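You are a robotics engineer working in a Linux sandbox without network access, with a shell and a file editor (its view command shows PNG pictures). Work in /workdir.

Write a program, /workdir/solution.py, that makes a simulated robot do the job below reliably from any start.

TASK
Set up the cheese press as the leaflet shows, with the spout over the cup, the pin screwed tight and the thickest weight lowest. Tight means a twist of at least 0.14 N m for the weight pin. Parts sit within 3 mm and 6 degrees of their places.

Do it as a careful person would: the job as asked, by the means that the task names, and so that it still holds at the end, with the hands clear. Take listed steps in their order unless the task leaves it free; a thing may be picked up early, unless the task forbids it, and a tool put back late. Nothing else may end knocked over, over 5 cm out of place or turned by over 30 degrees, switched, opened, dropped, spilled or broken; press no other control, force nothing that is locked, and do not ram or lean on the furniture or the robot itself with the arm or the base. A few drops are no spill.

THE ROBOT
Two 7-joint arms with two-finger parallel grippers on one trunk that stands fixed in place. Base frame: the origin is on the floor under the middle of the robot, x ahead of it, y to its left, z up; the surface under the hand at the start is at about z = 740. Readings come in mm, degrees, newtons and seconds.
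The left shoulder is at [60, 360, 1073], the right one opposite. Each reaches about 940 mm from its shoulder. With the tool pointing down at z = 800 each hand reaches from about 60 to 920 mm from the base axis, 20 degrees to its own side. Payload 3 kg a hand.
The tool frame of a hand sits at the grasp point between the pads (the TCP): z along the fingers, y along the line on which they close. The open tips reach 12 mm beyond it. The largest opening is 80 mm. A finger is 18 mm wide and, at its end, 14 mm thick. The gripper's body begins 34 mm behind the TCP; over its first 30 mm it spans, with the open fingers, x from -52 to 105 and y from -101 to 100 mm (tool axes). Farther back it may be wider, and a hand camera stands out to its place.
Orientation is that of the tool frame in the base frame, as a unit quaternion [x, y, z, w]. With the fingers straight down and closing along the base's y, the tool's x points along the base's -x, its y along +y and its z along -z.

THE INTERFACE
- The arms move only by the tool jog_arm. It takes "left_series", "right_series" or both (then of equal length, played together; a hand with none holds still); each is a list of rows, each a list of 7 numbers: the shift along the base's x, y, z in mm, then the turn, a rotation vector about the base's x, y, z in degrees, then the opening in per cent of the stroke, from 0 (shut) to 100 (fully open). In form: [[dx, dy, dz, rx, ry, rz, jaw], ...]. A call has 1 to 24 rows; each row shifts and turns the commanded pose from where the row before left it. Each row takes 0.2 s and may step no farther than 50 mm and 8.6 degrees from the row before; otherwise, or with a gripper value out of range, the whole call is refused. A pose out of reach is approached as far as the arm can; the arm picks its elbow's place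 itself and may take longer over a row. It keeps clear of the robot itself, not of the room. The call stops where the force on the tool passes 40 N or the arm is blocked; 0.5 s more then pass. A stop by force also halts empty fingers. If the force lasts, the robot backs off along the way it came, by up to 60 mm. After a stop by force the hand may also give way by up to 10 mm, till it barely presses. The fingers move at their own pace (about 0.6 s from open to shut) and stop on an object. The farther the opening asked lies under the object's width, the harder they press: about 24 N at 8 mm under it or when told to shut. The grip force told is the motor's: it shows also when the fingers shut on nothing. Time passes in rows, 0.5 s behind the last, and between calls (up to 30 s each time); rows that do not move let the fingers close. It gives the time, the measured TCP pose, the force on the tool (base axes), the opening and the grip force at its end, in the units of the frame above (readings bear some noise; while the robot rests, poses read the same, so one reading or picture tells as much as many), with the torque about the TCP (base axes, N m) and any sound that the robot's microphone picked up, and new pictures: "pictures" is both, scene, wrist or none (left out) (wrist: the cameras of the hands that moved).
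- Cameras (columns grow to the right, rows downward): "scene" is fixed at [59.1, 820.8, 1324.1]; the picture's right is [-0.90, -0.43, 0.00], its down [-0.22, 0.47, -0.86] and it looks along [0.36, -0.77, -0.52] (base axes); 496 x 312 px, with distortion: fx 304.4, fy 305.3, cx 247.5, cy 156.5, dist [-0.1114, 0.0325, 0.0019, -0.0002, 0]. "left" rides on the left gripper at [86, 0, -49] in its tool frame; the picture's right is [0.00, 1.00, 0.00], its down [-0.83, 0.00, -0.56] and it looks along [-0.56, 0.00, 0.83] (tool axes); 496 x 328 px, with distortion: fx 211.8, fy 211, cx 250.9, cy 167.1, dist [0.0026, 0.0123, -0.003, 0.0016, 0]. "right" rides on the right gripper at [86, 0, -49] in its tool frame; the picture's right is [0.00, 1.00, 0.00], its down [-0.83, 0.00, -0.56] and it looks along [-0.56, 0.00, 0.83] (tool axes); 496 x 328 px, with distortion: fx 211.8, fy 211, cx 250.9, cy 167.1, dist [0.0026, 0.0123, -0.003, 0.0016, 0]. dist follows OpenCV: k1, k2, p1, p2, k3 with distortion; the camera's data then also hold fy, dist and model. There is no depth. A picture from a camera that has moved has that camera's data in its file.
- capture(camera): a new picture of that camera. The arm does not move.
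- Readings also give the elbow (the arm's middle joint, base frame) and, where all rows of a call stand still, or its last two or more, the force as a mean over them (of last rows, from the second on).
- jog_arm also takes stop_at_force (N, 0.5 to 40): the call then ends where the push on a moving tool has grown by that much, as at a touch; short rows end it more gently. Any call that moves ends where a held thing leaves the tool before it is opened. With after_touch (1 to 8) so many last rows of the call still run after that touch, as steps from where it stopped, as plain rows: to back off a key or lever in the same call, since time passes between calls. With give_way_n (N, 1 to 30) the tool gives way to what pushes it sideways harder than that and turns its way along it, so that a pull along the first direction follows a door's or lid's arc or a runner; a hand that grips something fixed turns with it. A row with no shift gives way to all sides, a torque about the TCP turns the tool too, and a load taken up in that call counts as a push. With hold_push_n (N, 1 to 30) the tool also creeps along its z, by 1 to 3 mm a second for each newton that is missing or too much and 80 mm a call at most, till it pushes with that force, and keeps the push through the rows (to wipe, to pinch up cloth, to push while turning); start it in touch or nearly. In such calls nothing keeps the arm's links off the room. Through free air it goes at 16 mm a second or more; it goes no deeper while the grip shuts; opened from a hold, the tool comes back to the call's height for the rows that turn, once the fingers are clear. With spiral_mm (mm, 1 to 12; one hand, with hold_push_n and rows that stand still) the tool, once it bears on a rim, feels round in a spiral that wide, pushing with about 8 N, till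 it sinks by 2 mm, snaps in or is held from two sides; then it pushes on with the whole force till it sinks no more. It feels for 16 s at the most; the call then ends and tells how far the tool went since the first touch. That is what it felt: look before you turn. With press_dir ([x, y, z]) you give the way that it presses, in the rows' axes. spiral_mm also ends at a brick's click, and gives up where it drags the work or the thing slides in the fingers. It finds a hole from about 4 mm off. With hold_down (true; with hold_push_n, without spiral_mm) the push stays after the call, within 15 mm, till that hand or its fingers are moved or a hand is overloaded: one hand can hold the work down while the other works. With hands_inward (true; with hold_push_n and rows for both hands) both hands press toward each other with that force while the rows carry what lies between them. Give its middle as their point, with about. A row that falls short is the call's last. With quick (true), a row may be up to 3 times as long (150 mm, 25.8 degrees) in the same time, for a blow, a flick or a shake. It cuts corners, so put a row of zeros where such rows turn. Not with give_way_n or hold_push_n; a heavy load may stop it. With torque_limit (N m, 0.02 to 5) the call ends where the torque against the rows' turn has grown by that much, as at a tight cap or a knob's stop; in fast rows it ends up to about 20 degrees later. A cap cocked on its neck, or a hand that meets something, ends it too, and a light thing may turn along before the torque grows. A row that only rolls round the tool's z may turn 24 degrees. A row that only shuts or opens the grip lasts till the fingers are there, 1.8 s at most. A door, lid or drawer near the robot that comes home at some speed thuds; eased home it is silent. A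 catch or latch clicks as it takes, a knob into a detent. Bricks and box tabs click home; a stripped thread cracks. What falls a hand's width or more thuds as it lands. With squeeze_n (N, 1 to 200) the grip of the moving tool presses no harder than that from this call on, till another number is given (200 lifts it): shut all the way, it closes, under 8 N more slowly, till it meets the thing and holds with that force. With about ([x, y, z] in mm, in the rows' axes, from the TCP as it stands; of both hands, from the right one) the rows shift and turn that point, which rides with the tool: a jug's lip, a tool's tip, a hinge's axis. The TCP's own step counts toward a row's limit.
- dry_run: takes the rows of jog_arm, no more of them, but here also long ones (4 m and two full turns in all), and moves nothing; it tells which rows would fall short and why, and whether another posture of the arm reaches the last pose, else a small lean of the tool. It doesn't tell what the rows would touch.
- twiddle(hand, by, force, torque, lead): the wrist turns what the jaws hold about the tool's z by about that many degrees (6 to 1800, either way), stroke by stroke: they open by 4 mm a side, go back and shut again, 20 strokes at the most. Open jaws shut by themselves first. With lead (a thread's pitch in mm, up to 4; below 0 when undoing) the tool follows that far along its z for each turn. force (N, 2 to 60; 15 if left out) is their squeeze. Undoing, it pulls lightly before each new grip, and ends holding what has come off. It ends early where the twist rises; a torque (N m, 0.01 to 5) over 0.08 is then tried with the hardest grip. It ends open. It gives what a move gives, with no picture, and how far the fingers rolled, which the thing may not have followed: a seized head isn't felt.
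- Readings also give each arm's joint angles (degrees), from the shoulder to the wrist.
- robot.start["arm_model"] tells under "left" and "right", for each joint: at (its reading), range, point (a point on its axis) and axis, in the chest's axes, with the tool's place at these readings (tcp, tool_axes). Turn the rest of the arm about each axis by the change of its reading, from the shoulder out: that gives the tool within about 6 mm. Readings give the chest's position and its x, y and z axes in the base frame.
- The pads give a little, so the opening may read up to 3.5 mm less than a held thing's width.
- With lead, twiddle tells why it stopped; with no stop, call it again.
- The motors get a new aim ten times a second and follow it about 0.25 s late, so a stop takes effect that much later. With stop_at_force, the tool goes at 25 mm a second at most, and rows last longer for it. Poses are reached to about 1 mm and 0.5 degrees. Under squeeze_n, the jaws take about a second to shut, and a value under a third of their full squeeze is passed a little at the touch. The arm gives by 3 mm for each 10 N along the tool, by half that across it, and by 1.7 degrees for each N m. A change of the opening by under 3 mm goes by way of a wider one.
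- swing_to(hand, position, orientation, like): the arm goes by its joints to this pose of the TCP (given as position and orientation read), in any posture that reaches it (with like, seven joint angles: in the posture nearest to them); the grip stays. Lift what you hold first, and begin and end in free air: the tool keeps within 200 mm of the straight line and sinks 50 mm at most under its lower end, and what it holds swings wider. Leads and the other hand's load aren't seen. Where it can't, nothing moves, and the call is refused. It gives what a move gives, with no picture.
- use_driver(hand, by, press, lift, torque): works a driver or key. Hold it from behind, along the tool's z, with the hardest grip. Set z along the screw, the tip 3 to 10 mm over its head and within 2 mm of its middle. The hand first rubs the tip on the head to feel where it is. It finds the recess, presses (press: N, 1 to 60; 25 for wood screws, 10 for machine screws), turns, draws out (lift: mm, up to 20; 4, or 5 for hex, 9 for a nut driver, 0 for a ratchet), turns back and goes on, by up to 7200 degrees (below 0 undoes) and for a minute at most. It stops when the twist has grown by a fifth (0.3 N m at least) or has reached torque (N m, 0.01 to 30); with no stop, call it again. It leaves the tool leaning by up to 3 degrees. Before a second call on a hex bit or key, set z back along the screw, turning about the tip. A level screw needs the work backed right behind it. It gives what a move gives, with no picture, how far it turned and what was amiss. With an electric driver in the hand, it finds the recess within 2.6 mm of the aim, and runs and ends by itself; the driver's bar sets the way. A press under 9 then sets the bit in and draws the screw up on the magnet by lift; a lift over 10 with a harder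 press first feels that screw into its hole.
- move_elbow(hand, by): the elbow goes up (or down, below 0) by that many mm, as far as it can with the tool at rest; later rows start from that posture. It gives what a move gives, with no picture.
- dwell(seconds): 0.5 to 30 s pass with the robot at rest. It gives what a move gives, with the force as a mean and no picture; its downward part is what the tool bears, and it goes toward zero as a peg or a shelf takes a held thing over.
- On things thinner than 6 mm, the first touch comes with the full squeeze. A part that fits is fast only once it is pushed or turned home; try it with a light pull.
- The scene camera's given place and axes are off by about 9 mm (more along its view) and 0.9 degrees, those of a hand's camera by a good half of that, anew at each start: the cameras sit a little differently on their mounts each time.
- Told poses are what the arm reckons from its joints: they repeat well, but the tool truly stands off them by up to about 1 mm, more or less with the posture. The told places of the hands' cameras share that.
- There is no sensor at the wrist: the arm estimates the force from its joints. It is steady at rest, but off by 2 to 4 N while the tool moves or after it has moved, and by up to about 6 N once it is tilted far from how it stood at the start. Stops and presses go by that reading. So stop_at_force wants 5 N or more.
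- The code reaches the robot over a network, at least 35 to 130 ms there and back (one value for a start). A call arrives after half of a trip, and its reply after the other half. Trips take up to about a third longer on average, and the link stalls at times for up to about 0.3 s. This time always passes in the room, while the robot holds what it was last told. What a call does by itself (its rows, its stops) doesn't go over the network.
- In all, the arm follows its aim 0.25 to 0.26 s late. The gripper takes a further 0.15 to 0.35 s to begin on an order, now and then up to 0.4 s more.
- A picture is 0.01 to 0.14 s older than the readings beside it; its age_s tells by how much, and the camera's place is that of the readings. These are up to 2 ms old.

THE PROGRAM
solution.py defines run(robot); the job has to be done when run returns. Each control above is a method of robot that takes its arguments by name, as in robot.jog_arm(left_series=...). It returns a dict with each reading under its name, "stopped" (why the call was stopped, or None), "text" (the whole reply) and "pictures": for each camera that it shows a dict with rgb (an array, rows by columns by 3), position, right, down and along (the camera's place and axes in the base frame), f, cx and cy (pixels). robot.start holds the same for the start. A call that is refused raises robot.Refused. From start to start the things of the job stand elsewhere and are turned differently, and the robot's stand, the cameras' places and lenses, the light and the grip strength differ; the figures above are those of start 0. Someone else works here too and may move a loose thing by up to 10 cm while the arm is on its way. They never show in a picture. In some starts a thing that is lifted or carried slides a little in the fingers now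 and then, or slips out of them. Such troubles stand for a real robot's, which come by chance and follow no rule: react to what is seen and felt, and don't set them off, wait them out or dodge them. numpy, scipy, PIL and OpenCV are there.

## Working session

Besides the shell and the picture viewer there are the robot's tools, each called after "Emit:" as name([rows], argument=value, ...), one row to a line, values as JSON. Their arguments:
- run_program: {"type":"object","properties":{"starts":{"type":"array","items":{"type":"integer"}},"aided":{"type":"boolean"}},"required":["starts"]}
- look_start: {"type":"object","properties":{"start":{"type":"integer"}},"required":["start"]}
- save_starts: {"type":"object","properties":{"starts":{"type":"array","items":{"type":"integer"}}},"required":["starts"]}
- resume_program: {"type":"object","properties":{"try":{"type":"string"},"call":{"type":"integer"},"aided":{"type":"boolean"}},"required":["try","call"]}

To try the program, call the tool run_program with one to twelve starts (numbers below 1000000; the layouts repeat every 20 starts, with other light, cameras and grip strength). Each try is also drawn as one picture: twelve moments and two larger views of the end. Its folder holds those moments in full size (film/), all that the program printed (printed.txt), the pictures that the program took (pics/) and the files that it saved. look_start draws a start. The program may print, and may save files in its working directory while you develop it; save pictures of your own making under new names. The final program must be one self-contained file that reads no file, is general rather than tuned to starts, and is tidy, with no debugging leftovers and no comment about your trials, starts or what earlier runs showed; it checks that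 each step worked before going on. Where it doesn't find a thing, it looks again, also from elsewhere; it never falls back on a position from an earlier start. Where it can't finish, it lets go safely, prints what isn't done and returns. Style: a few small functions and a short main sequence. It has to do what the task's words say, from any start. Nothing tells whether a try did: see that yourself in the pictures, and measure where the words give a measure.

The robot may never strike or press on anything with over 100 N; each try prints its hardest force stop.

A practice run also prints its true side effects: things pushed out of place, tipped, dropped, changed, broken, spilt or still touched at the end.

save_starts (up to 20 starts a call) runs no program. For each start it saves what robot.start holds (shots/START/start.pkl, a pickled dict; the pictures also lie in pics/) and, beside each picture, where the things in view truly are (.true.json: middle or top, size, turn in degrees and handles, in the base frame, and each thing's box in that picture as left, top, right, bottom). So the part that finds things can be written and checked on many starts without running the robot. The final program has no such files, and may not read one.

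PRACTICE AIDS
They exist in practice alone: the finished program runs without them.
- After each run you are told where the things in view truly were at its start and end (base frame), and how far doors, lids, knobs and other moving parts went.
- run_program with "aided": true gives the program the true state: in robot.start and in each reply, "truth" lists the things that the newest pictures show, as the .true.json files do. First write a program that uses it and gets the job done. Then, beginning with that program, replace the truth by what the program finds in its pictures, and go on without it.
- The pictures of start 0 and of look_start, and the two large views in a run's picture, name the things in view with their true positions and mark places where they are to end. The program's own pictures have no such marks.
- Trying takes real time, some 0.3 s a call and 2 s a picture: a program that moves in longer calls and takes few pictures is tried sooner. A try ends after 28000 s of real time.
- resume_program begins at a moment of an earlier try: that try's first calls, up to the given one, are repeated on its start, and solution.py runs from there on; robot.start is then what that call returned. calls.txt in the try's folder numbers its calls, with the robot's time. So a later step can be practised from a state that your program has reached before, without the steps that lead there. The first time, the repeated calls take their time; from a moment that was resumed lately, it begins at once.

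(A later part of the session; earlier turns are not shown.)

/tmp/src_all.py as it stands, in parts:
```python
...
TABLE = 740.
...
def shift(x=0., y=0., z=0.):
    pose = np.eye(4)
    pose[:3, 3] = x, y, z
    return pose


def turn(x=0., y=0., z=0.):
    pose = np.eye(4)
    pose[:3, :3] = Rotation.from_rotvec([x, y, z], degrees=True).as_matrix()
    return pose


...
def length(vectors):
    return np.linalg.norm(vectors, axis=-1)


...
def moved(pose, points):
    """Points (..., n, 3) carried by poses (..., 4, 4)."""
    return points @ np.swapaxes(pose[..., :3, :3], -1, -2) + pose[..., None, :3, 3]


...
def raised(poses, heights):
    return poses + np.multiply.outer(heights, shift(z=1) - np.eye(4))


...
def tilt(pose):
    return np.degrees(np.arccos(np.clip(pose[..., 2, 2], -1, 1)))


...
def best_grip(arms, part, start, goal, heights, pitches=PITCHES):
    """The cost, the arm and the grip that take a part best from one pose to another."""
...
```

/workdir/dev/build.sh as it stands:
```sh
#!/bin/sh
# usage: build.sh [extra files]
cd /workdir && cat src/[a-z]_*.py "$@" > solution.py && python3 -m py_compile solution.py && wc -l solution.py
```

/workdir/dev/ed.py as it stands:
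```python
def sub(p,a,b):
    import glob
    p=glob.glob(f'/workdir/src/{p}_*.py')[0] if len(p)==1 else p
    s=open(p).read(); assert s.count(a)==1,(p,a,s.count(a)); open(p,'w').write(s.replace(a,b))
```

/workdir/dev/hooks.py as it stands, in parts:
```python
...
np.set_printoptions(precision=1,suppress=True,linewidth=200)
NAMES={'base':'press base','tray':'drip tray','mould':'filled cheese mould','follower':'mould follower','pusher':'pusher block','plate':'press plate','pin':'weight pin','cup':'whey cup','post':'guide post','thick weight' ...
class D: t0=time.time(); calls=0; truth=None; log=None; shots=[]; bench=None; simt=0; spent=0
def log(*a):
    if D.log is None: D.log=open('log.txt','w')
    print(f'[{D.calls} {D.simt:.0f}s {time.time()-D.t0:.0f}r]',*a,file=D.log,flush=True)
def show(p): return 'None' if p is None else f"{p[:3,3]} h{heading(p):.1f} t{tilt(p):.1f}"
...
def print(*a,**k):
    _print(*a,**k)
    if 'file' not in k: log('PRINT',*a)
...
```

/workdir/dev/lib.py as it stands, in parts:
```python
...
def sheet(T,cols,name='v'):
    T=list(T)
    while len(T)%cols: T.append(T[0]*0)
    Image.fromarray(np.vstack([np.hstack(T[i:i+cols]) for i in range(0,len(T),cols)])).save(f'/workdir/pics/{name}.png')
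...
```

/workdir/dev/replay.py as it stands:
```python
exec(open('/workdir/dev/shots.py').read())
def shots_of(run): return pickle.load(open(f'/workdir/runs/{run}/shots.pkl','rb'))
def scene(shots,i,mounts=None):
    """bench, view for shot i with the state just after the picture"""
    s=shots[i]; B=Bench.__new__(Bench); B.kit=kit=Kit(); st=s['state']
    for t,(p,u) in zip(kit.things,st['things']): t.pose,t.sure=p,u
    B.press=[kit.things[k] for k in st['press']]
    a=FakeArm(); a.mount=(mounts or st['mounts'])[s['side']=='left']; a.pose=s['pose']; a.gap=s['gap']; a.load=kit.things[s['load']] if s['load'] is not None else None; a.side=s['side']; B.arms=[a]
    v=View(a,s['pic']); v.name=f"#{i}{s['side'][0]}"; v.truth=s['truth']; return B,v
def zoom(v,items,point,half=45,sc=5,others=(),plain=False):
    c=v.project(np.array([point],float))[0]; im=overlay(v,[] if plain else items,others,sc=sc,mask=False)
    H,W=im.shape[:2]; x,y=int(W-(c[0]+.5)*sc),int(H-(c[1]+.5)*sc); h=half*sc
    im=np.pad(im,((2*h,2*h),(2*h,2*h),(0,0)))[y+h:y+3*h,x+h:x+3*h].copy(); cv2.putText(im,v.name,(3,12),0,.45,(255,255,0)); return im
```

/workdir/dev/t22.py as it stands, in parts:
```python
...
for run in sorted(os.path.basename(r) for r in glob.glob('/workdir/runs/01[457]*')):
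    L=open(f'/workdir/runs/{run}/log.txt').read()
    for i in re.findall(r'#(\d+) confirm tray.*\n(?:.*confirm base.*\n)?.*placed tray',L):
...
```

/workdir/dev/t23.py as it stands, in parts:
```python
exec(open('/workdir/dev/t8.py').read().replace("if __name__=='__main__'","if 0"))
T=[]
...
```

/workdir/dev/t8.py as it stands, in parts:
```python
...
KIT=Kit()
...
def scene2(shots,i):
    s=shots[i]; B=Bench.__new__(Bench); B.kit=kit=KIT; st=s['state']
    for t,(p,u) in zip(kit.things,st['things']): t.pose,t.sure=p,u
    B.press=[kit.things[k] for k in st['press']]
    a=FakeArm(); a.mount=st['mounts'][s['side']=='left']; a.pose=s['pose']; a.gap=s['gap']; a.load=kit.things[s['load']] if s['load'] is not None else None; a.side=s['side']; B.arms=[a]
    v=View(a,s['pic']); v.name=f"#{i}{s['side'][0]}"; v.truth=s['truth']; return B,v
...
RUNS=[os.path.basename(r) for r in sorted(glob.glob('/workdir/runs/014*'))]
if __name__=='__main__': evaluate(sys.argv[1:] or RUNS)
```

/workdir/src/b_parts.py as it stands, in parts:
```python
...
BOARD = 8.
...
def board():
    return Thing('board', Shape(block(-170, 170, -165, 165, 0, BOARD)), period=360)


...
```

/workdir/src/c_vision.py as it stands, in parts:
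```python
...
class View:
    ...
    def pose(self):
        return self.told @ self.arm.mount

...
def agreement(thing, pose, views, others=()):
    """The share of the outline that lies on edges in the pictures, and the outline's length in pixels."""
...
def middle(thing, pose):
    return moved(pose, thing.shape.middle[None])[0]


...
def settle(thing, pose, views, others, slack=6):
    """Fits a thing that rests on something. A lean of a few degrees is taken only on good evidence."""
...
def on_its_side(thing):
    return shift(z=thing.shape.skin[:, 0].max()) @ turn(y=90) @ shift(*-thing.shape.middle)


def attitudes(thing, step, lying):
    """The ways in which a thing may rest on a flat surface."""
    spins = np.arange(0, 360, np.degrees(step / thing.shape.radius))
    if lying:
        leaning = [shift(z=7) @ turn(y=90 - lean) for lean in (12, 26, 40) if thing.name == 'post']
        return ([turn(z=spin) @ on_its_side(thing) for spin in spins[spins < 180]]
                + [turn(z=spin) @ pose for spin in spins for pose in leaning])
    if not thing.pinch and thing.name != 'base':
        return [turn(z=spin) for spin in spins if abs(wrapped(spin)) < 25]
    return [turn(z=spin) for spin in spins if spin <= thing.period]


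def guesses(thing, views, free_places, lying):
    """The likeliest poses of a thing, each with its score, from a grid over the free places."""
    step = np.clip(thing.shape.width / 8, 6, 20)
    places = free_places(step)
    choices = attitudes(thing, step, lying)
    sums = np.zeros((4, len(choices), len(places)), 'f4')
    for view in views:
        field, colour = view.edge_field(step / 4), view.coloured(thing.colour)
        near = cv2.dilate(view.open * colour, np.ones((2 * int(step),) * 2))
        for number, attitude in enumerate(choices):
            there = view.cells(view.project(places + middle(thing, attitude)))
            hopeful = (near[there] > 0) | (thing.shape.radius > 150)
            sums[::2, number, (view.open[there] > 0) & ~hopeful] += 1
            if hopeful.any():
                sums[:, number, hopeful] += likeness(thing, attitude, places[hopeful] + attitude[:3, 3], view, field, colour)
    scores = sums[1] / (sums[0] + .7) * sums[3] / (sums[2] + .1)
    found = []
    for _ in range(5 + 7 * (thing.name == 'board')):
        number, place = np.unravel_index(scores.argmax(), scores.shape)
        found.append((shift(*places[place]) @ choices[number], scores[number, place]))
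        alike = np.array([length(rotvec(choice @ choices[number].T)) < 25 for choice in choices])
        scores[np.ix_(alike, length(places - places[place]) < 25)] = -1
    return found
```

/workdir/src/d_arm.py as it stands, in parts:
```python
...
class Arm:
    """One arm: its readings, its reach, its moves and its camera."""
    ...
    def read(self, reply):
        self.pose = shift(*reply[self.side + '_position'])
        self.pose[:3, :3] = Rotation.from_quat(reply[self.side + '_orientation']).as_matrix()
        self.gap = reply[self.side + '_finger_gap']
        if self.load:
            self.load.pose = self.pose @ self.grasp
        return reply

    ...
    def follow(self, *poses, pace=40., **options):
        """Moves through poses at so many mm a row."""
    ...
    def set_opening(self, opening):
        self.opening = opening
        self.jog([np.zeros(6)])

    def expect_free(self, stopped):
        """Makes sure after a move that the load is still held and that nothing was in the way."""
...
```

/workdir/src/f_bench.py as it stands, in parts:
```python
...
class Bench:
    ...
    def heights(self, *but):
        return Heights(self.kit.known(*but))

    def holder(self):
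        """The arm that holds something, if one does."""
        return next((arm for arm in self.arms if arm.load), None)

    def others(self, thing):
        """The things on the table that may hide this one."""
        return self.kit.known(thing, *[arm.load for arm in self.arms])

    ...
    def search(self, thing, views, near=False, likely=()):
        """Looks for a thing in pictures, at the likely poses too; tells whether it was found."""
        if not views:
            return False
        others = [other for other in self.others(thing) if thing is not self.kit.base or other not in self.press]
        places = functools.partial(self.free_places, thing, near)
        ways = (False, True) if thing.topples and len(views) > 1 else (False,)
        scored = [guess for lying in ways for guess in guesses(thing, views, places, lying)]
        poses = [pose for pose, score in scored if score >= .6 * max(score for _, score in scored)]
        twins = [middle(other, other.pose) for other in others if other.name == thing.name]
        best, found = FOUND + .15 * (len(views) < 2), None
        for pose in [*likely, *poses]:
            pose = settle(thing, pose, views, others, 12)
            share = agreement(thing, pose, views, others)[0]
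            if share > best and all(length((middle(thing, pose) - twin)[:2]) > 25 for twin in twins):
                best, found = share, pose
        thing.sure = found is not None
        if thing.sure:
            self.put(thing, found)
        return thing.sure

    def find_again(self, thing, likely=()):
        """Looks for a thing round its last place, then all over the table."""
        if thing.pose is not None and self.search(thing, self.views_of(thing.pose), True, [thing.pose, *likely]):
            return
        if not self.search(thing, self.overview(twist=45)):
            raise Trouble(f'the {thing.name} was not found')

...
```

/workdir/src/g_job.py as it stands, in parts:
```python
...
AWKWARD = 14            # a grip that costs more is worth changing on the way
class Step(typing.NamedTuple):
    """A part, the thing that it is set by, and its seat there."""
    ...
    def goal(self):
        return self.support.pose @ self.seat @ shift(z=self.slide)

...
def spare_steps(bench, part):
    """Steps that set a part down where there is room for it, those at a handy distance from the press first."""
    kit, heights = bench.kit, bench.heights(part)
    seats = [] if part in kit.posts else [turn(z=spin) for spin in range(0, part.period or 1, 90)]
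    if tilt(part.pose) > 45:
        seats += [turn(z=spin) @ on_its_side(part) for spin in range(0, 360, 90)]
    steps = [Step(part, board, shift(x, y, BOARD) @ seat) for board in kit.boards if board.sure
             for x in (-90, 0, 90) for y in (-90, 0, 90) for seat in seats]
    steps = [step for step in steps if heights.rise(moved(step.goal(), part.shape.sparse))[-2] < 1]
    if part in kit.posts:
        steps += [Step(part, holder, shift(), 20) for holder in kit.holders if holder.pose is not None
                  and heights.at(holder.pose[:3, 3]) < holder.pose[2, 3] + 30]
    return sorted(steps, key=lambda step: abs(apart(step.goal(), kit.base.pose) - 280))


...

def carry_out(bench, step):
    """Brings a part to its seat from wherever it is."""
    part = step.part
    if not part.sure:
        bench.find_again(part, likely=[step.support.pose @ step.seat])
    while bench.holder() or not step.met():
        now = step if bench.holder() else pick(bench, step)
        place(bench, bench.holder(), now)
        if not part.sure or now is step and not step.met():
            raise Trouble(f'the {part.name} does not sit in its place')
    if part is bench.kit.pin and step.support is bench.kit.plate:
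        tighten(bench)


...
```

```bash
cd /workdir && export OMP_NUM_THREADS=1 && cat > /tmp/e.py <<'EOF'
exec(open('/workdir/dev/ed.py').read())
sub('c','''def attitudes(thing, step, lying):
    """The ways in which a thing may rest on a flat surface."""
    spins = np.arange(0, 360, np.degrees(step / thing.shape.radius))
    if lying:
        leaning = [shift(z=7) @ turn(y=90 - lean) for lean in (12, 26, 40) if thing.name == 'post']
        return ([turn(z=spin) @ on_its_side(thing) for spin in spins[spins < 180]]
                + [turn(z=spin) @ pose for spin in spins for pose in leaning])
''','''def attitudes(thing, step, lean):
    """The ways in which a thing may rest at a place, with its axis so far from upright."""
    spins = np.arange(0, 360, np.degrees(step / thing.shape.radius))
    if lean == 90:
        return [turn(z=spin) @ on_its_side(thing) for spin in spins[spins < 180]]
    if lean:
        return [turn(z=spin) @ shift(z=thing.shape.width / 2) @ turn(y=lean) for spin in spins]
''')
sub('c','def guesses(thing, views, free_places, lying):','def guesses(thing, views, free_places, lean):')
sub('c','attitudes(thing, step, lying)\n    sums','attitudes(thing, step, lean)\n    sums')
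sub('f','''        ways = (False, True) if thing.topples and len(views) > 1 else (False,)
        scored = [guess for lying in ways for guess in guesses(thing, views, places, lying)]
''','''        leans = [0, 90] if thing.topples and len(views) > 1 else [0]
        if near and thing in self.kit.posts:
            leans += [78, 65, 52]
        scored = [guess for lean in leans for guess in guesses(thing, views, places, lean)]
''')
sub('g','''    if tilt(part.pose) > 45:
        seats += [turn(z=spin) @ on_its_side(part) for spin in range(0, 360, 90)]
    steps = [Step(part, board, shift(x, y, BOARD) @ seat) for board in kit.boards if board.sure
             for x in (-90, 0, 90) for y in (-90, 0, 90) for seat in seats]
''','''    if tilt(part.pose) > 45:
        seats += [turn(z=spin) @ shift(z=3) @ on_its_side(part) for spin in range(0, 360, 90)]
    steps = [Step(part, board, shift(x, y, BOARD) @ seat) for board in kit.boards if board.sure
             for x in (-90, 0, 90) for y in (-90, 0, 90) for seat in seats]
''')
sub('g','''def carry_out(bench, step):
    """Brings a part to its seat from wherever it is."""
    part = step.part
    if not part.sure:
        bench.find_again(part, likely=[step.support.pose @ step.seat])
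''','''def handiest_post(bench, step):
    """The posts are alike: one that has fallen among the others waits till these are out of its way."""
    post = step.part
    standing = [other for other in bench.kit.posts if other.sure and other not in bench.press and tilt(other.pose) < 10]
    if standing and tilt(post.pose) > 10 and not bench.holder():
        if best_grip(bench.arms, post, post.pose, step.goal(), bench.heights(post))[0] > 2 * AWKWARD:
            post.pose, standing[0].pose = standing[0].pose, post.pose


def carry_out(bench, step):
    """Brings a part to its seat from wherever it is."""
    part = step.part
    if not part.sure:
        bench.find_again(part, likely=[step.support.pose @ step.seat])
    if part in bench.kit.posts:
        handiest_post(bench, step)
''')
EOF
python3 /tmp/e.py && cat > dev/drops.py <<'EOF'


# ---- dev: lets parts fall soon after they are lifted, to practise the recovery
import zlib
class Drop: todo=None; rng=None
DROPS=['post']*3; LAST='post'
_take=Arm.take
def _dropping(arm,part):
    _take(arm,part)
    if Drop.todo is None:
        Drop.rng=np.random.default_rng(zlib.crc32(repr(arm.robot.start['left_position']).encode())); Drop.todo=list(DROPS)
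    n=getattr(part,'dropped',0)
    if part.name in Drop.todo and not n and tilt(part.pose)<10:
        Drop.todo.remove(part.name); part.dropped=1; h=Drop.rng.uniform(0,60)
        arm.follow(raised(arm.pose,h)); log('DROP',part.name,'at',part.pose[:3,3])
        arm.opening=min(80,arm.gap+8); d=Drop.rng.normal(0,2,2); arm.follow(shift(*d,50)@arm.pose,pace=8); arm.set_opening(0); arm.expect_free(None)
Arm.take=_dropping
_steps=leaflet_steps
def leaflet_steps(kit):
    s=_steps(kit); return s[:max(i for i,x in enumerate(s) if x.part.name==LAST)+1]
EOF
sh dev/build.sh dev/hooks.py dev/drops.py; cat > dev/t24.py <<'EOF'
exec(open('/workdir/dev/t8.py').read().replace("if __name__=='__main__'","if 0"))
import re
run=sys.argv[1]; S=shots_of(run); L=open(f'/workdir/runs/{run}/log.txt').read()
for m in re.finditer(r'\[(\d+) .*search (post|cup|pin|mould|pusher) 3 .*',L):
    call=int(m[1]); idx=[i for i,s in enumerate(S) if s['call']<=call][-3:]
    vs=[]
    for i in idx: B,v=scene2(S,i); vs.append(v)
    t=[t for t in KIT.things if t.name==m[2] and not t.sure]
    if not t: continue
    t=t[0]; t0=time.time(); ok=B.search(t,vs,True,[t.pose]); mid=middle(t,t.pose)
    c=min([x for s in idx for x in S[s]['truth'] if x['name']==NAMES[t.name]],key=lambda x:length(mid-x['centre']))
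    print(m[0][:130]); print('    ->',ok,show(t.pose),'%.2f %d'%agreement(t,t.pose,vs,B.others(t)),mid-c['centre'],c['tilt'],'%.0fs'%(time.time()-t0))
EOF
for r in 017_start33 016_start40 016_start42 016_start43 016_start44 016_start45 016_start47; do python3 dev/t24.py $r; done 2>&1 | cut -c1-160
```

```text
1441 solution.py
[165 290s 951r]   search post 3 True [ 656.4 -581.3  753.9] h83.9 t89.4 0.77 559 err=[ 3.6  5.2 -7.2] tilt 101
    -> True [ 657.81 -582.47  746.02] h86.1 t80.7 0.87 596 [ 1.95  3.18 -2.1 ] 101 11s
[88 186s 667r]   search cup 3 True [ 436.  -558.   738.2] h-0.0 t0.0 0.93 774 err=[ 1.   0.  -1.8] tilt 0
    -> True [ 436.05 -557.97  738.19] h-0.0 t0.0 0.93 774 [ 1.04  0.03 -1.81] 0 2s
[135 260s 775r]   search post 3 True [ 599.9 -124.8  740. ] h0.0 t0.2 0.89 344 err=[1.6 0.2 0. ] tilt 0
    -> True [ 599.87 -124.79  740.01] h0.0 t0.2 0.89 344 [1.62 0.19 0.01] 0 19s
[180 329s 882r]   search post 3 True [ 612.8 -353.2  755. ] h123.7 t90.1 0.69 563 err=[  2.   -1.7 -11.1] tilt 82
    -> True [ 613.94 -350.02  775.47] h123.7 t95.2 0.93 621 [2.04 0.3  1.69] 82 20s
[72 159s 668r]   search cup 3 True [695.9 -72.1 747.6] h0.0 t0.0 0.90 747 err=[-0.1 -1.1 -0.4] tilt 0
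    -> True [695.9  -72.06 747.56] h0.0 t0.0 0.90 747 [-0.11 -1.07 -0.44] 0 5s
[124 246s 792r]   search post 3 True [674.5 -26.8 740. ] h-0.0 t0.1 0.86 342 err=[1.6 0.2 0. ] tilt 0
    -> True [674.55 -26.78 740.  ] h-0.0 t0.1 0.86 342 [1.63 0.21 0.  ] 0 19s
[172 326s 909r]   search post 3 True [731.6 -59.7 747.1] h91.8 t90.0 0.95 542 err=[-0.1 -0.7  0. ] tilt 90
    -> True [726.12 110.28 746.64] h-88.3 t88.2 0.95 538 [-0.36 -2.64  2.4 ] 90 17s
[72 159s 658r]   search cup 3 True [ 553.8 -165.   748.5] h0.0 t0.0 0.93 818 err=[-1.2 -1.   0.5] tilt 0
    -> True [ 553.82 -165.01  748.5 ] h0.0 t0.0 0.93 818 [-1.19 -1.02  0.5 ] 0 3s
[92 192s 702r]   search cup 3 True [599.1  28.1 740.6] h0.0 t0.0 0.90 767 err=[-0.9 -0.9  0.6] tilt 0
    -> True [599.13  28.12 740.63] h0.0 t0.0 0.90 767 [-0.88 -0.89  0.63] 0 4s
[160 322s 895r]   search post 3 True [ 797.8 -247.8  748.1] h0.0 t0.2 0.82 370 err=[-1.1 -0.6  0.1] tilt 0
    -> True [ 797.75 -247.81  748.11] h0.0 t0.2 0.82 370 [-1.08 -0.65  0.11] 0 19s
[80 178s 664r]   search cup 3 True [712.6 -69.6 749.6] h0.0 t0.0 0.85 796 err=[-1.4 -1.6  1.6] tilt 0
    -> True [712.57 -69.57 749.55] h0.0 t0.0 0.85 796 [-1.44 -1.58  1.55] 0 4s
[133 265s 789r]   search post 3 True [750.2 -35.3 746.8] h87.1 t89.9 0.72 233 err=[ -3.4 -32.4  -0.1] tilt 90
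    -> True [762.9   -1.94 746.91] h92.5 t90.0 0.93 314 [ 1.15  0.98 -0.09] 90 16s
[222 479s 1158r]   search post 3 True [754.9 167.7 746.3] h92.1 t89.6 0.91 335 err=[ 0.1 -1.3 -0. ] tilt 90
    -> True [754.85 167.7  746.37] h92.1 t89.6 0.91 335 [ 0.07 -1.23 -0.03] 90 19s
[72 159s 622r]   search cup 3 True [ 563.4 -133.2  714.2] h0.0 t0.0 0.76 546 err=[-89.6 117.8 -36.8] tilt 87
    -> True [ 563.36 -133.23  714.22] h0.0 t0.0 0.76 546 [-89.64 117.77 -36.78] 87 6s
[94 224s 747r]   search post 3 True [ 840.7 -306.1  746.8] h92.6 t89.9 0.79 518 err=[-1.2 40.8 -0.1] tilt 90
    -> True [ 846.36 -348.29  747.15] h95.8 t90.3 0.96 521 [-0.31 -1.73 -0.24] 90 17s
[177 478s 1209r]   search post 3 True [ 695.6 -166.1  746.8] h105.0 t90.0 0.75 212 err=[  3.9  12.8 -34.1] tilt 72
    -> True [ 846.38 -347.77  747.25] h95.6 t90.4 0.96 571 [-0.05 -1.19 -0.3 ] 90 17s
[75 170s 691r]   search cup 3 True [476.8  13.1 719.5] h-0.0 t0.0 0.77 552 err=[ 75.8 200.1 -32.5] tilt 85
    -> True [476.82  13.1  719.5 ] h-0.0 t0.0 0.77 552 [ 75.82 200.1  -32.5 ] 85 6s
[96 234s 849r]   search post 3 True [ 669.6 -222.7  747.8] h66.7 t90.5 0.75 450 err=[19.6 46.3 -4. ] tilt 93
    -> True [ 717.35 -111.91  743.67] h-113.7 t84.2 0.90 507 [-0.7  -0.41  1.29] 93 13s
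[178 522s 1520r]   search post 3 True [741.9 -54.8 746.5] h66.6 t89.7 0.81 486 err=[23.8 56.2 -4.1] tilt 93
    -> True [ 717.12 -112.69  743.71] h-113.8 t84.7 0.91 598 [-1.25 -1.12  0.69] 93 20s
```

```bash
cd /workdir && export OMP_NUM_THREADS=1 && cat > /tmp/e.py <<'EOF'
exec(open('/workdir/dev/ed.py').read())
sub('f','''            if share > best and all(length((middle(thing, pose) - twin)[:2]) > 25 for twin in twins):
''','''            sunk = moved(pose, thing.shape.sparse)[:, 2].min() < TABLE - 9
            if share > best and not sunk and all(length(middle(thing, pose) - twin) > 25 for twin in twins):
''')
EOF
python3 /tmp/e.py; sh dev/build.sh dev/hooks.py dev/drops.py; for r in 016_start45 016_start47; do python3 dev/t24.py $r; done 2>&1 | grep -A1 cup | cut -c1-160
```

```text
1442 solution.py
[72 159s 622r]   search cup 3 True [ 563.4 -133.2  714.2] h0.0 t0.0 0.76 546 err=[-89.6 117.8 -36.8] tilt 87
    -> True [ 571.36 -139.02  770.12] h3.1 t91.4 0.64 520 [-102.6   110.86   -2.38] 87 5s
--
[75 170s 691r]   search cup 3 True [476.8  13.1 719.5] h-0.0 t0.0 0.77 552 err=[ 75.8 200.1 -32.5] tilt 85
    -> True [ 360.78 -114.13  744.91] h-0.1 t8.4 0.62 567 [-39.87  69.83  -7.31] 85 5s
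```

```bash
cd /workdir && export OMP_NUM_THREADS=1 && cat > dev/t25.py <<'EOF'
exec(open('/workdir/dev/t8.py').read().replace("if __name__=='__main__'","if 0"))
T=[]
for run,call in (('016_start45',72),('016_start47',75)):
    S=shots_of(run); idx=[i for i,s in enumerate(S) if s['call']<=call][-3:]; vs=[]
    for i in idx: B,v=scene2(S,i); vs.append(v)
    t=KIT.cup; p0=t.pose; print(show(p0)); c=[x for s in idx for x in S[s]['truth'] if x['name']=='whey cup'][0]; print(c)
    o=B.others(t); places=functools.partial(B.free_places,t,True)
    for lean in (0,90):
        for p,s in guesses(t,vs,places,lean):
            q=settle(t,p,vs,o,12); print(lean,middle(t,p),'%.2f'%s,middle(t,q),'t%.0f %.2f %d'%(tilt(q),*agreement(t,q,vs,o)))
    B.search(t,vs,True,[p0])
    for v in vs: T.append(zoom(v,[(t,t.pose)],np.array(c['centre'],float),110,2))
sheet(T,3)
EOF
python3 dev/t25.py
```

```text
[ 612.57 -263.75  835.31] h14.1 t0.1
{'name': 'whey cup', 'centre': [653.0, -251.0, 772.0], 'size': [54.0, 54.0, 42.0], 'yaw': 32.0, 'tilt': 87, 'foot_top_z': [733.0, 811.0]}
0 [ 563.8  -139.23  763.94] 0.25 [ 563.36 -133.23  735.22] t0 0.76 546
0 [ 477.03 -185.95  779.46] 0.21 [ 469.51 -169.27  750.93] t8 0.70 607
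0 [ 643.9  -259.38  769.06] 0.19 [ 647.47 -257.29  767.57] t0 0.39 702
0 [ 663.93 -246.03  761.  ] 0.16 [ 663.28 -242.79  758.86] t5 0.31 653
0 [ 503.73 -392.88  799.58] 0.15 [ 496.68 -402.38  770.  ] t8 0.60 653
90 [ 577.15 -139.23  769.64] 0.26 [ 568.64 -138.43  760.39] t107 0.50 376
90 [ 563.8  -145.9   769.64] 0.25 [ 566.73 -143.74  768.12] t85 0.59 390
90 [ 570.48 -139.23  769.64] 0.23 [ 574.55 -137.31  756.98] t94 0.51 319
90 [ 550.45 -139.23  769.64] 0.22 [ 550.4  -140.14  769.62] t91 0.64 520
90 [ 643.9  -259.38  774.76] 0.21 [ 645.93 -256.09  774.79] t91 0.53 386
[ 461.19 -143.56  834.69] h12.4 t0.2
{'name': 'whey cup', 'centre': [401.0, -187.0, 773.0], 'size': [54.0, 54.0, 42.0], 'yaw': 98.0, 'tilt': 85, 'foot_top_z': [734.0, 812.0]}
0 [ 396.93 -185.95  768.93] 0.23 [ 400.87 -184.87  766.15] t8 0.50 669
0 [470.35   0.95 767.91] 0.19 [476.82  13.1  740.5 ] t0 0.77 552
0 [ 363.55 -125.88  768.93] 0.18 [ 361.13 -117.17  765.69] t8 0.62 567
0 [363.55  14.3  779.34] 0.18 [361.11  34.32 749.47] t9 0.69 605
0 [ 263.43 -179.28  761.  ] 0.16 [ 263.7  -179.76  765.28] t5 0.36 883
90 [ 396.93 -185.95  774.63] 0.25 [ 399.98 -187.79  774.63] t90 0.48 468
90 [ 637.23 -286.08  774.63] 0.25 [ 633.52 -284.44  774.63] t90 0.36 254
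90 [470.35   7.62 770.11] 0.20 [466.87  11.84 758.98] t89 0.56 473
90 [ 403.6  -212.65  774.63] 0.20 [ 405.42 -206.83  786.5 ] t91 0.37 487
90 [470.35  74.37 766.7 ] 0.20 [471.16  70.02 766.7 ] t90 0.27 406
```

View /workdir/pics/v.png

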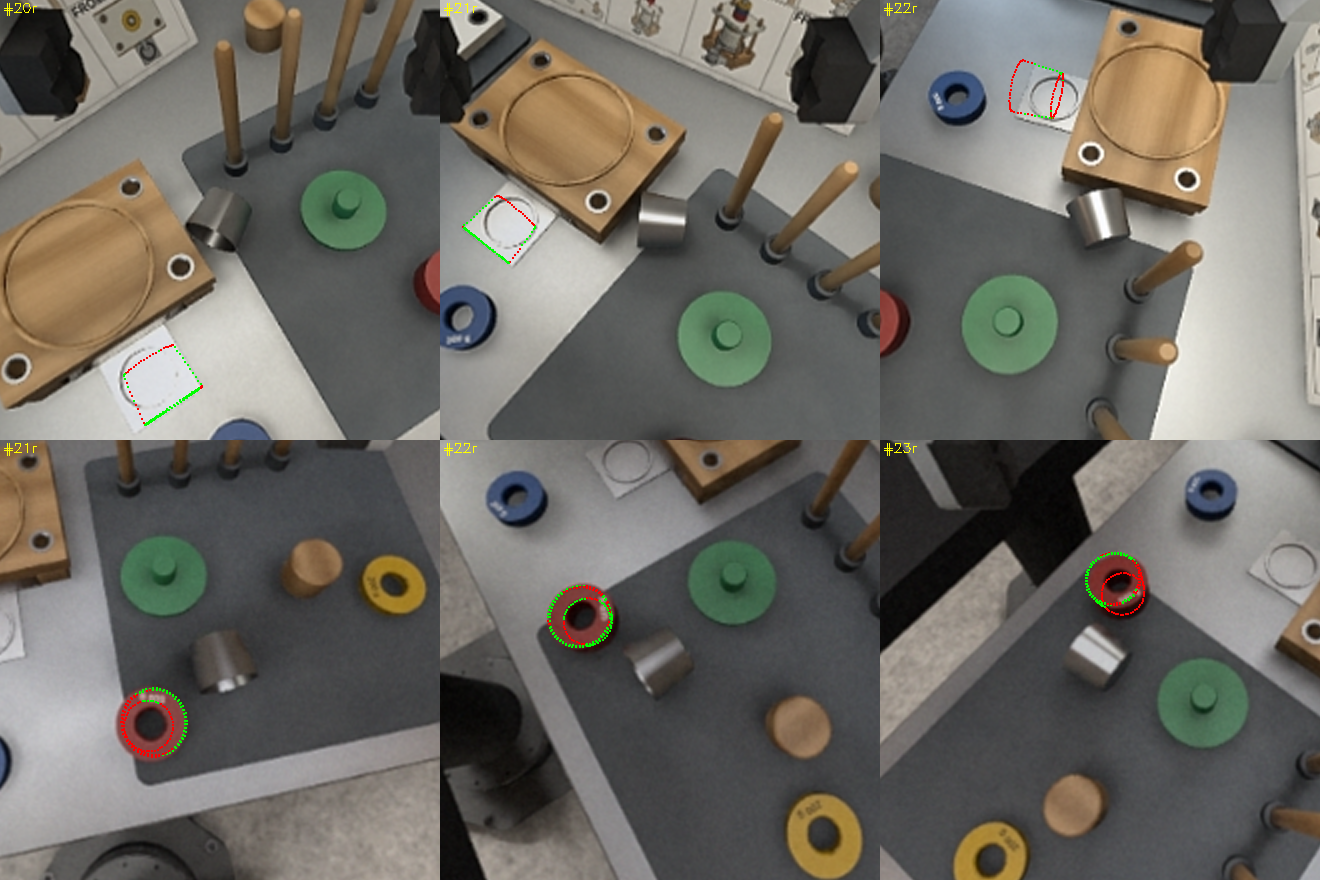

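```bash
cd /workdir && wc -l src/*.py && cat src/a_*.py src/b_*.py
```

```text
  167 src/a_geometry.py
  114 src/b_parts.py
  283 src/c_vision.py
  193 src/d_arm.py
  119 src/e_plan.py
  213 src/f_bench.py
  254 src/g_job.py
 1343 total
"""Sets up the cheese press in the order of its leaflet.

Lengths are in mm and angles in degrees; a pose is a 4 x 4 matrix. The wrist cameras find the
parts by matching their shapes to edges. Grips and paths are chosen against the same shapes.
"""
import copy
import functools
import typing

import cv2
import numpy as np
from scipy.spatial.transform import Rotation

DOWN = np.diag([-1., 1., -1., 1.])      # the tool with its fingers straight down
TABLE = 740.
AREA = (190, 1000, -760, 700)           # where on the table things may stand


class Trouble(Exception):
    """A step went wrong."""


# ---------------------------------------------------------------- geometry

def shift(x=0., y=0., z=0.):
    pose = np.eye(4)
    pose[:3, 3] = x, y, z
    return pose


def turn(x=0., y=0., z=0.):
    pose = np.eye(4)
    pose[:3, :3] = Rotation.from_rotvec([x, y, z], degrees=True).as_matrix()
    return pose


def nudge(step):
    """The pose for three shifts and a rotation vector."""
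    return shift(*step[:3]) @ turn(*step[3:])


def rotvec(pose):
    return Rotation.from_matrix(pose[..., :3, :3]).as_rotvec(degrees=True)


inverse = np.linalg.inv


def length(vectors):
    return np.linalg.norm(vectors, axis=-1)


def unit(vectors):
    return vectors / (length(vectors)[..., None] + 1e-9)


def moved(pose, points):
    """Points (..., n, 3) carried by poses (..., 4, 4)."""
    return points @ np.swapaxes(pose[..., :3, :3], -1, -2) + pose[..., None, :3, 3]


def apart(pose, other):
    return length((pose - other)[..., :3, 3])


def angle_between(pose, other):
    return length(rotvec(pose @ inverse(other)))


def raised(poses, heights):
    return poses + np.multiply.outer(heights, shift(z=1) - np.eye(4))


def wrapped(angle, period=360.):
    return (angle + period / 2) % period - period / 2


def heading(pose):
    """The turn about the vertical, told by the pose's y axis."""
    return np.degrees(np.arctan2(-pose[..., 0, 1], pose[..., 1, 1]))


def tilt(pose):
    return np.degrees(np.arccos(np.clip(pose[..., 2, 2], -1, 1)))


def levelled(pose):
    return shift(*pose[:3, 3]) @ turn(z=heading(pose))


def revolved(*profile, x=0., y=0.):
    """The faces swept by a line of (radius, height) points, given from the foot up the outside."""
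    radius, z = np.array(profile, float).T[:, :, None]
    angles = np.linspace(0, 2 * np.pi, 4 * int(4.5 + radius.max() / 8) + 1)
    grid = np.stack([x + radius * np.cos(angles), y + radius * np.sin(angles), z + 0 * angles], -1)
    return np.stack([grid[:-1, :-1], grid[:-1, 1:], grid[1:, 1:], grid[1:, :-1]], 2).reshape(-1, 4, 3)


def solid(low, high):
    """The faces between a bottom and a top, each of four corners counterclockwise."""
    sides = [[low[i - 1], low[i], high[i], high[i - 1]] for i in range(4)]
    return np.array([low[::-1], high, *sides], float)


def rectangle(x0, x1, y0, y1, z):
    return [(x0, y0, z), (x1, y0, z), (x1, y1, z), (x0, y1, z)]


def block(x0, x1, y0, y1, z0, z1):
    return solid(rectangle(x0, x1, y0, y1, z0), rectangle(x0, x1, y0, y1, z1))


def copies(faces, *angles):
    return np.vstack([moved(turn(z=angle), faces) for angle in angles])


def thinned(points, step):
    """About one of the points for each cube of that size."""
    return points[np.unique(np.round(points / step), axis=0, return_index=True)[1]]


class Shape:
    """Flat faces, with points all over them and short pieces of their edges."""

    def __init__(self, *solids):
        self.faces = faces = np.vstack(solids)
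        self.normals = unit(np.cross(faces[:, 2] - faces[:, 0], faces[:, 3] - faces[:, 1]))
        sides, points = {}, []
        for face, normal in zip(faces, self.normals):
            ends = np.roll(face, -1, 0)
            for a, b in zip(face, ends):
                if length(a - b) > .01:
                    sides.setdefault(tuple(np.round(a + b + .001, 1)), [a, b]).append(normal)
            across, along = (length(ends - face).reshape(2, 2).max(0) / 2.5).astype(int) + 2
            points.append(np.linspace(np.linspace(face[0], face[1], across),
                                      np.linspace(face[3], face[2], across), along).reshape(-1, 3))
        self.skin = np.vstack(points)
        self.sparse = thinned(self.skin, 5)
        pieces = []
        for a, b, *normals in sides.values():
            count = int(length(b - a) / 4) + 1
            sharp = len(normals) == 1 or normals[0] @ normals[1] < .85
            pieces += [[a + (i + .5) / count * (b - a), (b - a) / count, normals[0], normals[-1], [sharp] * 3]
                       for i in range(count)]
        self.pieces = np.array(pieces)
        self.middle = (self.skin.min(0) + self.skin.max(0)) / 2
        self.radius = length(self.skin - self.middle).max()
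        self.width = np.ptp(self.skin[:, :2], axis=0).min()

    def hides(self, eye, points):
        """Which of the points lie behind the shape, seen from the eye."""
        front = np.einsum('fi,fi->f', self.normals, eye - self.faces[:, 0]) > 0
        corners, normals, rays = self.faces[front] - eye, self.normals[front], points - eye
        hit = rays @ normals.T < np.einsum('fi,fi->f', normals, corners[:, 0]) - .6
        for i in range(4):
            hit &= rays @ np.cross(corners[:, i - 1], corners[:, i]).T <= 1e-6
        return hit.any(1)

    def outline(self, eye):
        """The middles and spans of the edge pieces that show from the eye."""
        middles, spans = self.pieces[:, 0], self.pieces[:, 1]
        facing = (np.einsum('eki,ei->ek', self.pieces[:, 2:4], eye - middles) > 0).sum(1)
        shown = np.flatnonzero((facing == 1) | (facing == 2) & (self.pieces[:, 4, 0] > 0))
        shown = shown[~self.hides(eye, middles[shown])]
        return middles[shown], spans[shown]


# ---------------------------------------------------------------- the things on the table

SOCKETS = [(x, y) for x in (45, -45) for y in (75, -75)]
CUP_RING = -103.5
BOARD = 8.


class Thing:
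    """A thing with its shape (origin in the middle of its foot) and, once it is found, its pose.

    period: the turn about its own axis after which it looks the same, 0 if it is round.
    pinch: the radius and the height at which the fingers take it, its width there and their opening.
    """

    def __init__(self, name, shape, colour='plain', period=0, pinch=None, topples=False):
        self.name, self.shape, self.colour, self.period = name, shape, colour, period
        self.pinch, self.topples = pinch, topples
        self.pose = None
        self.sure = False       # whether it is known to be at that pose


def base():
    shape = Shape(block(-68, 68, -95, 95, 28, 50), block(-65, 65, -92, 92, 0, 28),
                  revolved((65.2, 50), (65.2, 54), (61.3, 54), (61.3, 50)),
                  *[revolved((11.8, 50.7), (8, 50.7), x=x, y=y) for x, y in SOCKETS],
                  block(-136.5, -68, -33, 33, 0, 3.5),
                  revolved((27, 3.5), (27, 7), (24.4, 7), (24.4, 3.5), x=CUP_RING))
    return Thing('base', shape, 'wood', period=360)


def leaflet():
    return Thing('leaflet', Shape(solid(rectangle(0, 193, -210, 210, 0), rectangle(135, 137, -210, 210, 265))),
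                 period=360)


def board():
    return Thing('board', Shape(block(-170, 170, -165, 165, 0, BOARD)), period=360)


def tray():
    shape = Shape(revolved((0, 0), (58.5, 0), (60, 19), (57.8, 19), (56.5, 3.5), (0, 3.5)),
                  block(-93, -59, -7, 7, 3.7, 6), block(-96, -59, 7, 9.5, 3.7, 15), block(-96, -59, -9.5, -7, 3.7, 15),
                  copies(block(50.5, 56, -2, 2, 3.5, 10), 45, 135, 225, 315))
    return Thing('tray', shape, period=360, pinch=(58.8, 17, 2.5, 12))


def plate():
    shape = Shape(block(-64, 64, -95, 95, 0, 14), revolved((12, 14), (12, 33), (3.5, 33), (3.5, 46), (0, 46)),
                  *[revolved((12, 14), (7.3, 13.5), x=x, y=y) for x, y in SOCKETS])
    return Thing('plate', shape, period=180, pinch=(0, 28, 24, 42))


def round_part(name, colour, profile, pinch, topples=False):
    return Thing(name, Shape(revolved(*profile)), colour, pinch=pinch, topples=topples)


def weight(name, colour, height):
    profile = [(13, 0), (29, 0), (29, height), (13.3, height), (13, 0)]
    return round_part(name + ' weight', colour, profile, (0, height + 2, 58, 80))


class Kit:
    """All the things of the job."""

    def __init__(self):
        self.base, self.leaflet, self.tray, self.plate = base(), leaflet(), tray(), plate()
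        self.boards = [board(), board()]
        self.holders = [Thing('holder', Shape(revolved((11, 0), (11, 20), (7.3, 20)))) for _ in SOCKETS]
        self.rest = Thing('rest', Shape(*[block(35, 142, y - 3, y + 3, BOARD, 16) for y in (3, -106)]))
        self.cup = round_part('cup', 'plain', [(0, 0), (23.2, 0), (26.7, 42), (25.4, 42), (22, 1.5), (0, 1.5)],
                              (0, 33, 52, 72), topples=True)
        self.posts = [round_part('post', 'wood', [(0, 0), (6.85, 0), (6.85, 165.5), (4, 172), (0, 172)],
                                 (0, 157, 14, 32), topples=True) for _ in SOCKETS]
        self.mould = round_part('mould', 'plain', [(0, 0), (45.5, 0), (46, 80), (43.3, 80), (43.3, 53.5), (0, 53.5)],
                                (44.6, 73, 4, 20), topples=True)
        self.follower = round_part('follower', 'green', [(0, 0), (41.3, 0), (42, 10), (11.5, 10), (11.3, 34), (0, 34)],
                                   (0, 26, 23, 40))
        self.pusher = round_part('pusher', 'wood', [(0, 0), (23, 0), (23, 38.5), (21.2, 40), (0, 40)],
                                 (0, 32, 46, 64), topples=True)
        self.pin = round_part('pin', 'plain', [(0, 8), (5, 0), (12, 0), (12, 52), (9.2, 58), (0, 58)],
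                              (0, 42, 24, 42), topples=True)
        self.weights = [weight('thick', 'red', 30), weight('medium', 'blue', 18), weight('thin', 'yellow', 12)]
        self.things = [self.base, self.leaflet, *self.boards, self.plate, self.mould, self.tray, self.follower,
                       *self.weights, *self.posts, *self.holders, self.pusher, self.cup, self.pin, self.rest]

    def unseen(self):
        """The things that have still to be found; the posts' holders and the plate's rest come with their parts."""
        return [thing for thing in self.things if not thing.sure and thing not in [*self.holders, self.rest]]

    def known(self, *but):
        return [thing for thing in self.things if thing.pose is not None and thing not in but]


def fingers(gap):
    """The faces of both fingers in the tool frame."""
    inner = gap / 2
    shank = solid(rectangle(-10, 10, inner + 10, inner + 28, -34), rectangle(-9, 9, inner + 1, inner + 17, -9))
    return copies(np.vstack([block(-9, 9, inner, inner + 14, -9, 12), shank]), 0, 180)


@functools.cache
def finger_points(opening):
    return thinned(Shape(fingers(opening)).skin, 3)


def hand_points():
    """Points on the hand behind the fingers: body, side block, camera, its stalk, the wrist and its lug."""
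    shape = Shape(block(-22, 22, -102, 102, -64, -34), block(-30, 30, -103, 103, -110, -64),
                  block(-52, -22, -16, 16, -83, -45), block(78, 111, -14, 14, -84, -50),
                  block(30, 80, -5, 5, -100, -72), revolved((44, -160), (44, -110)),
                  block(-38, 38, -90, -20, -150, -110))
    return np.vstack([thinned(shape.skin, 9), shape.pieces[:, 0]])
```

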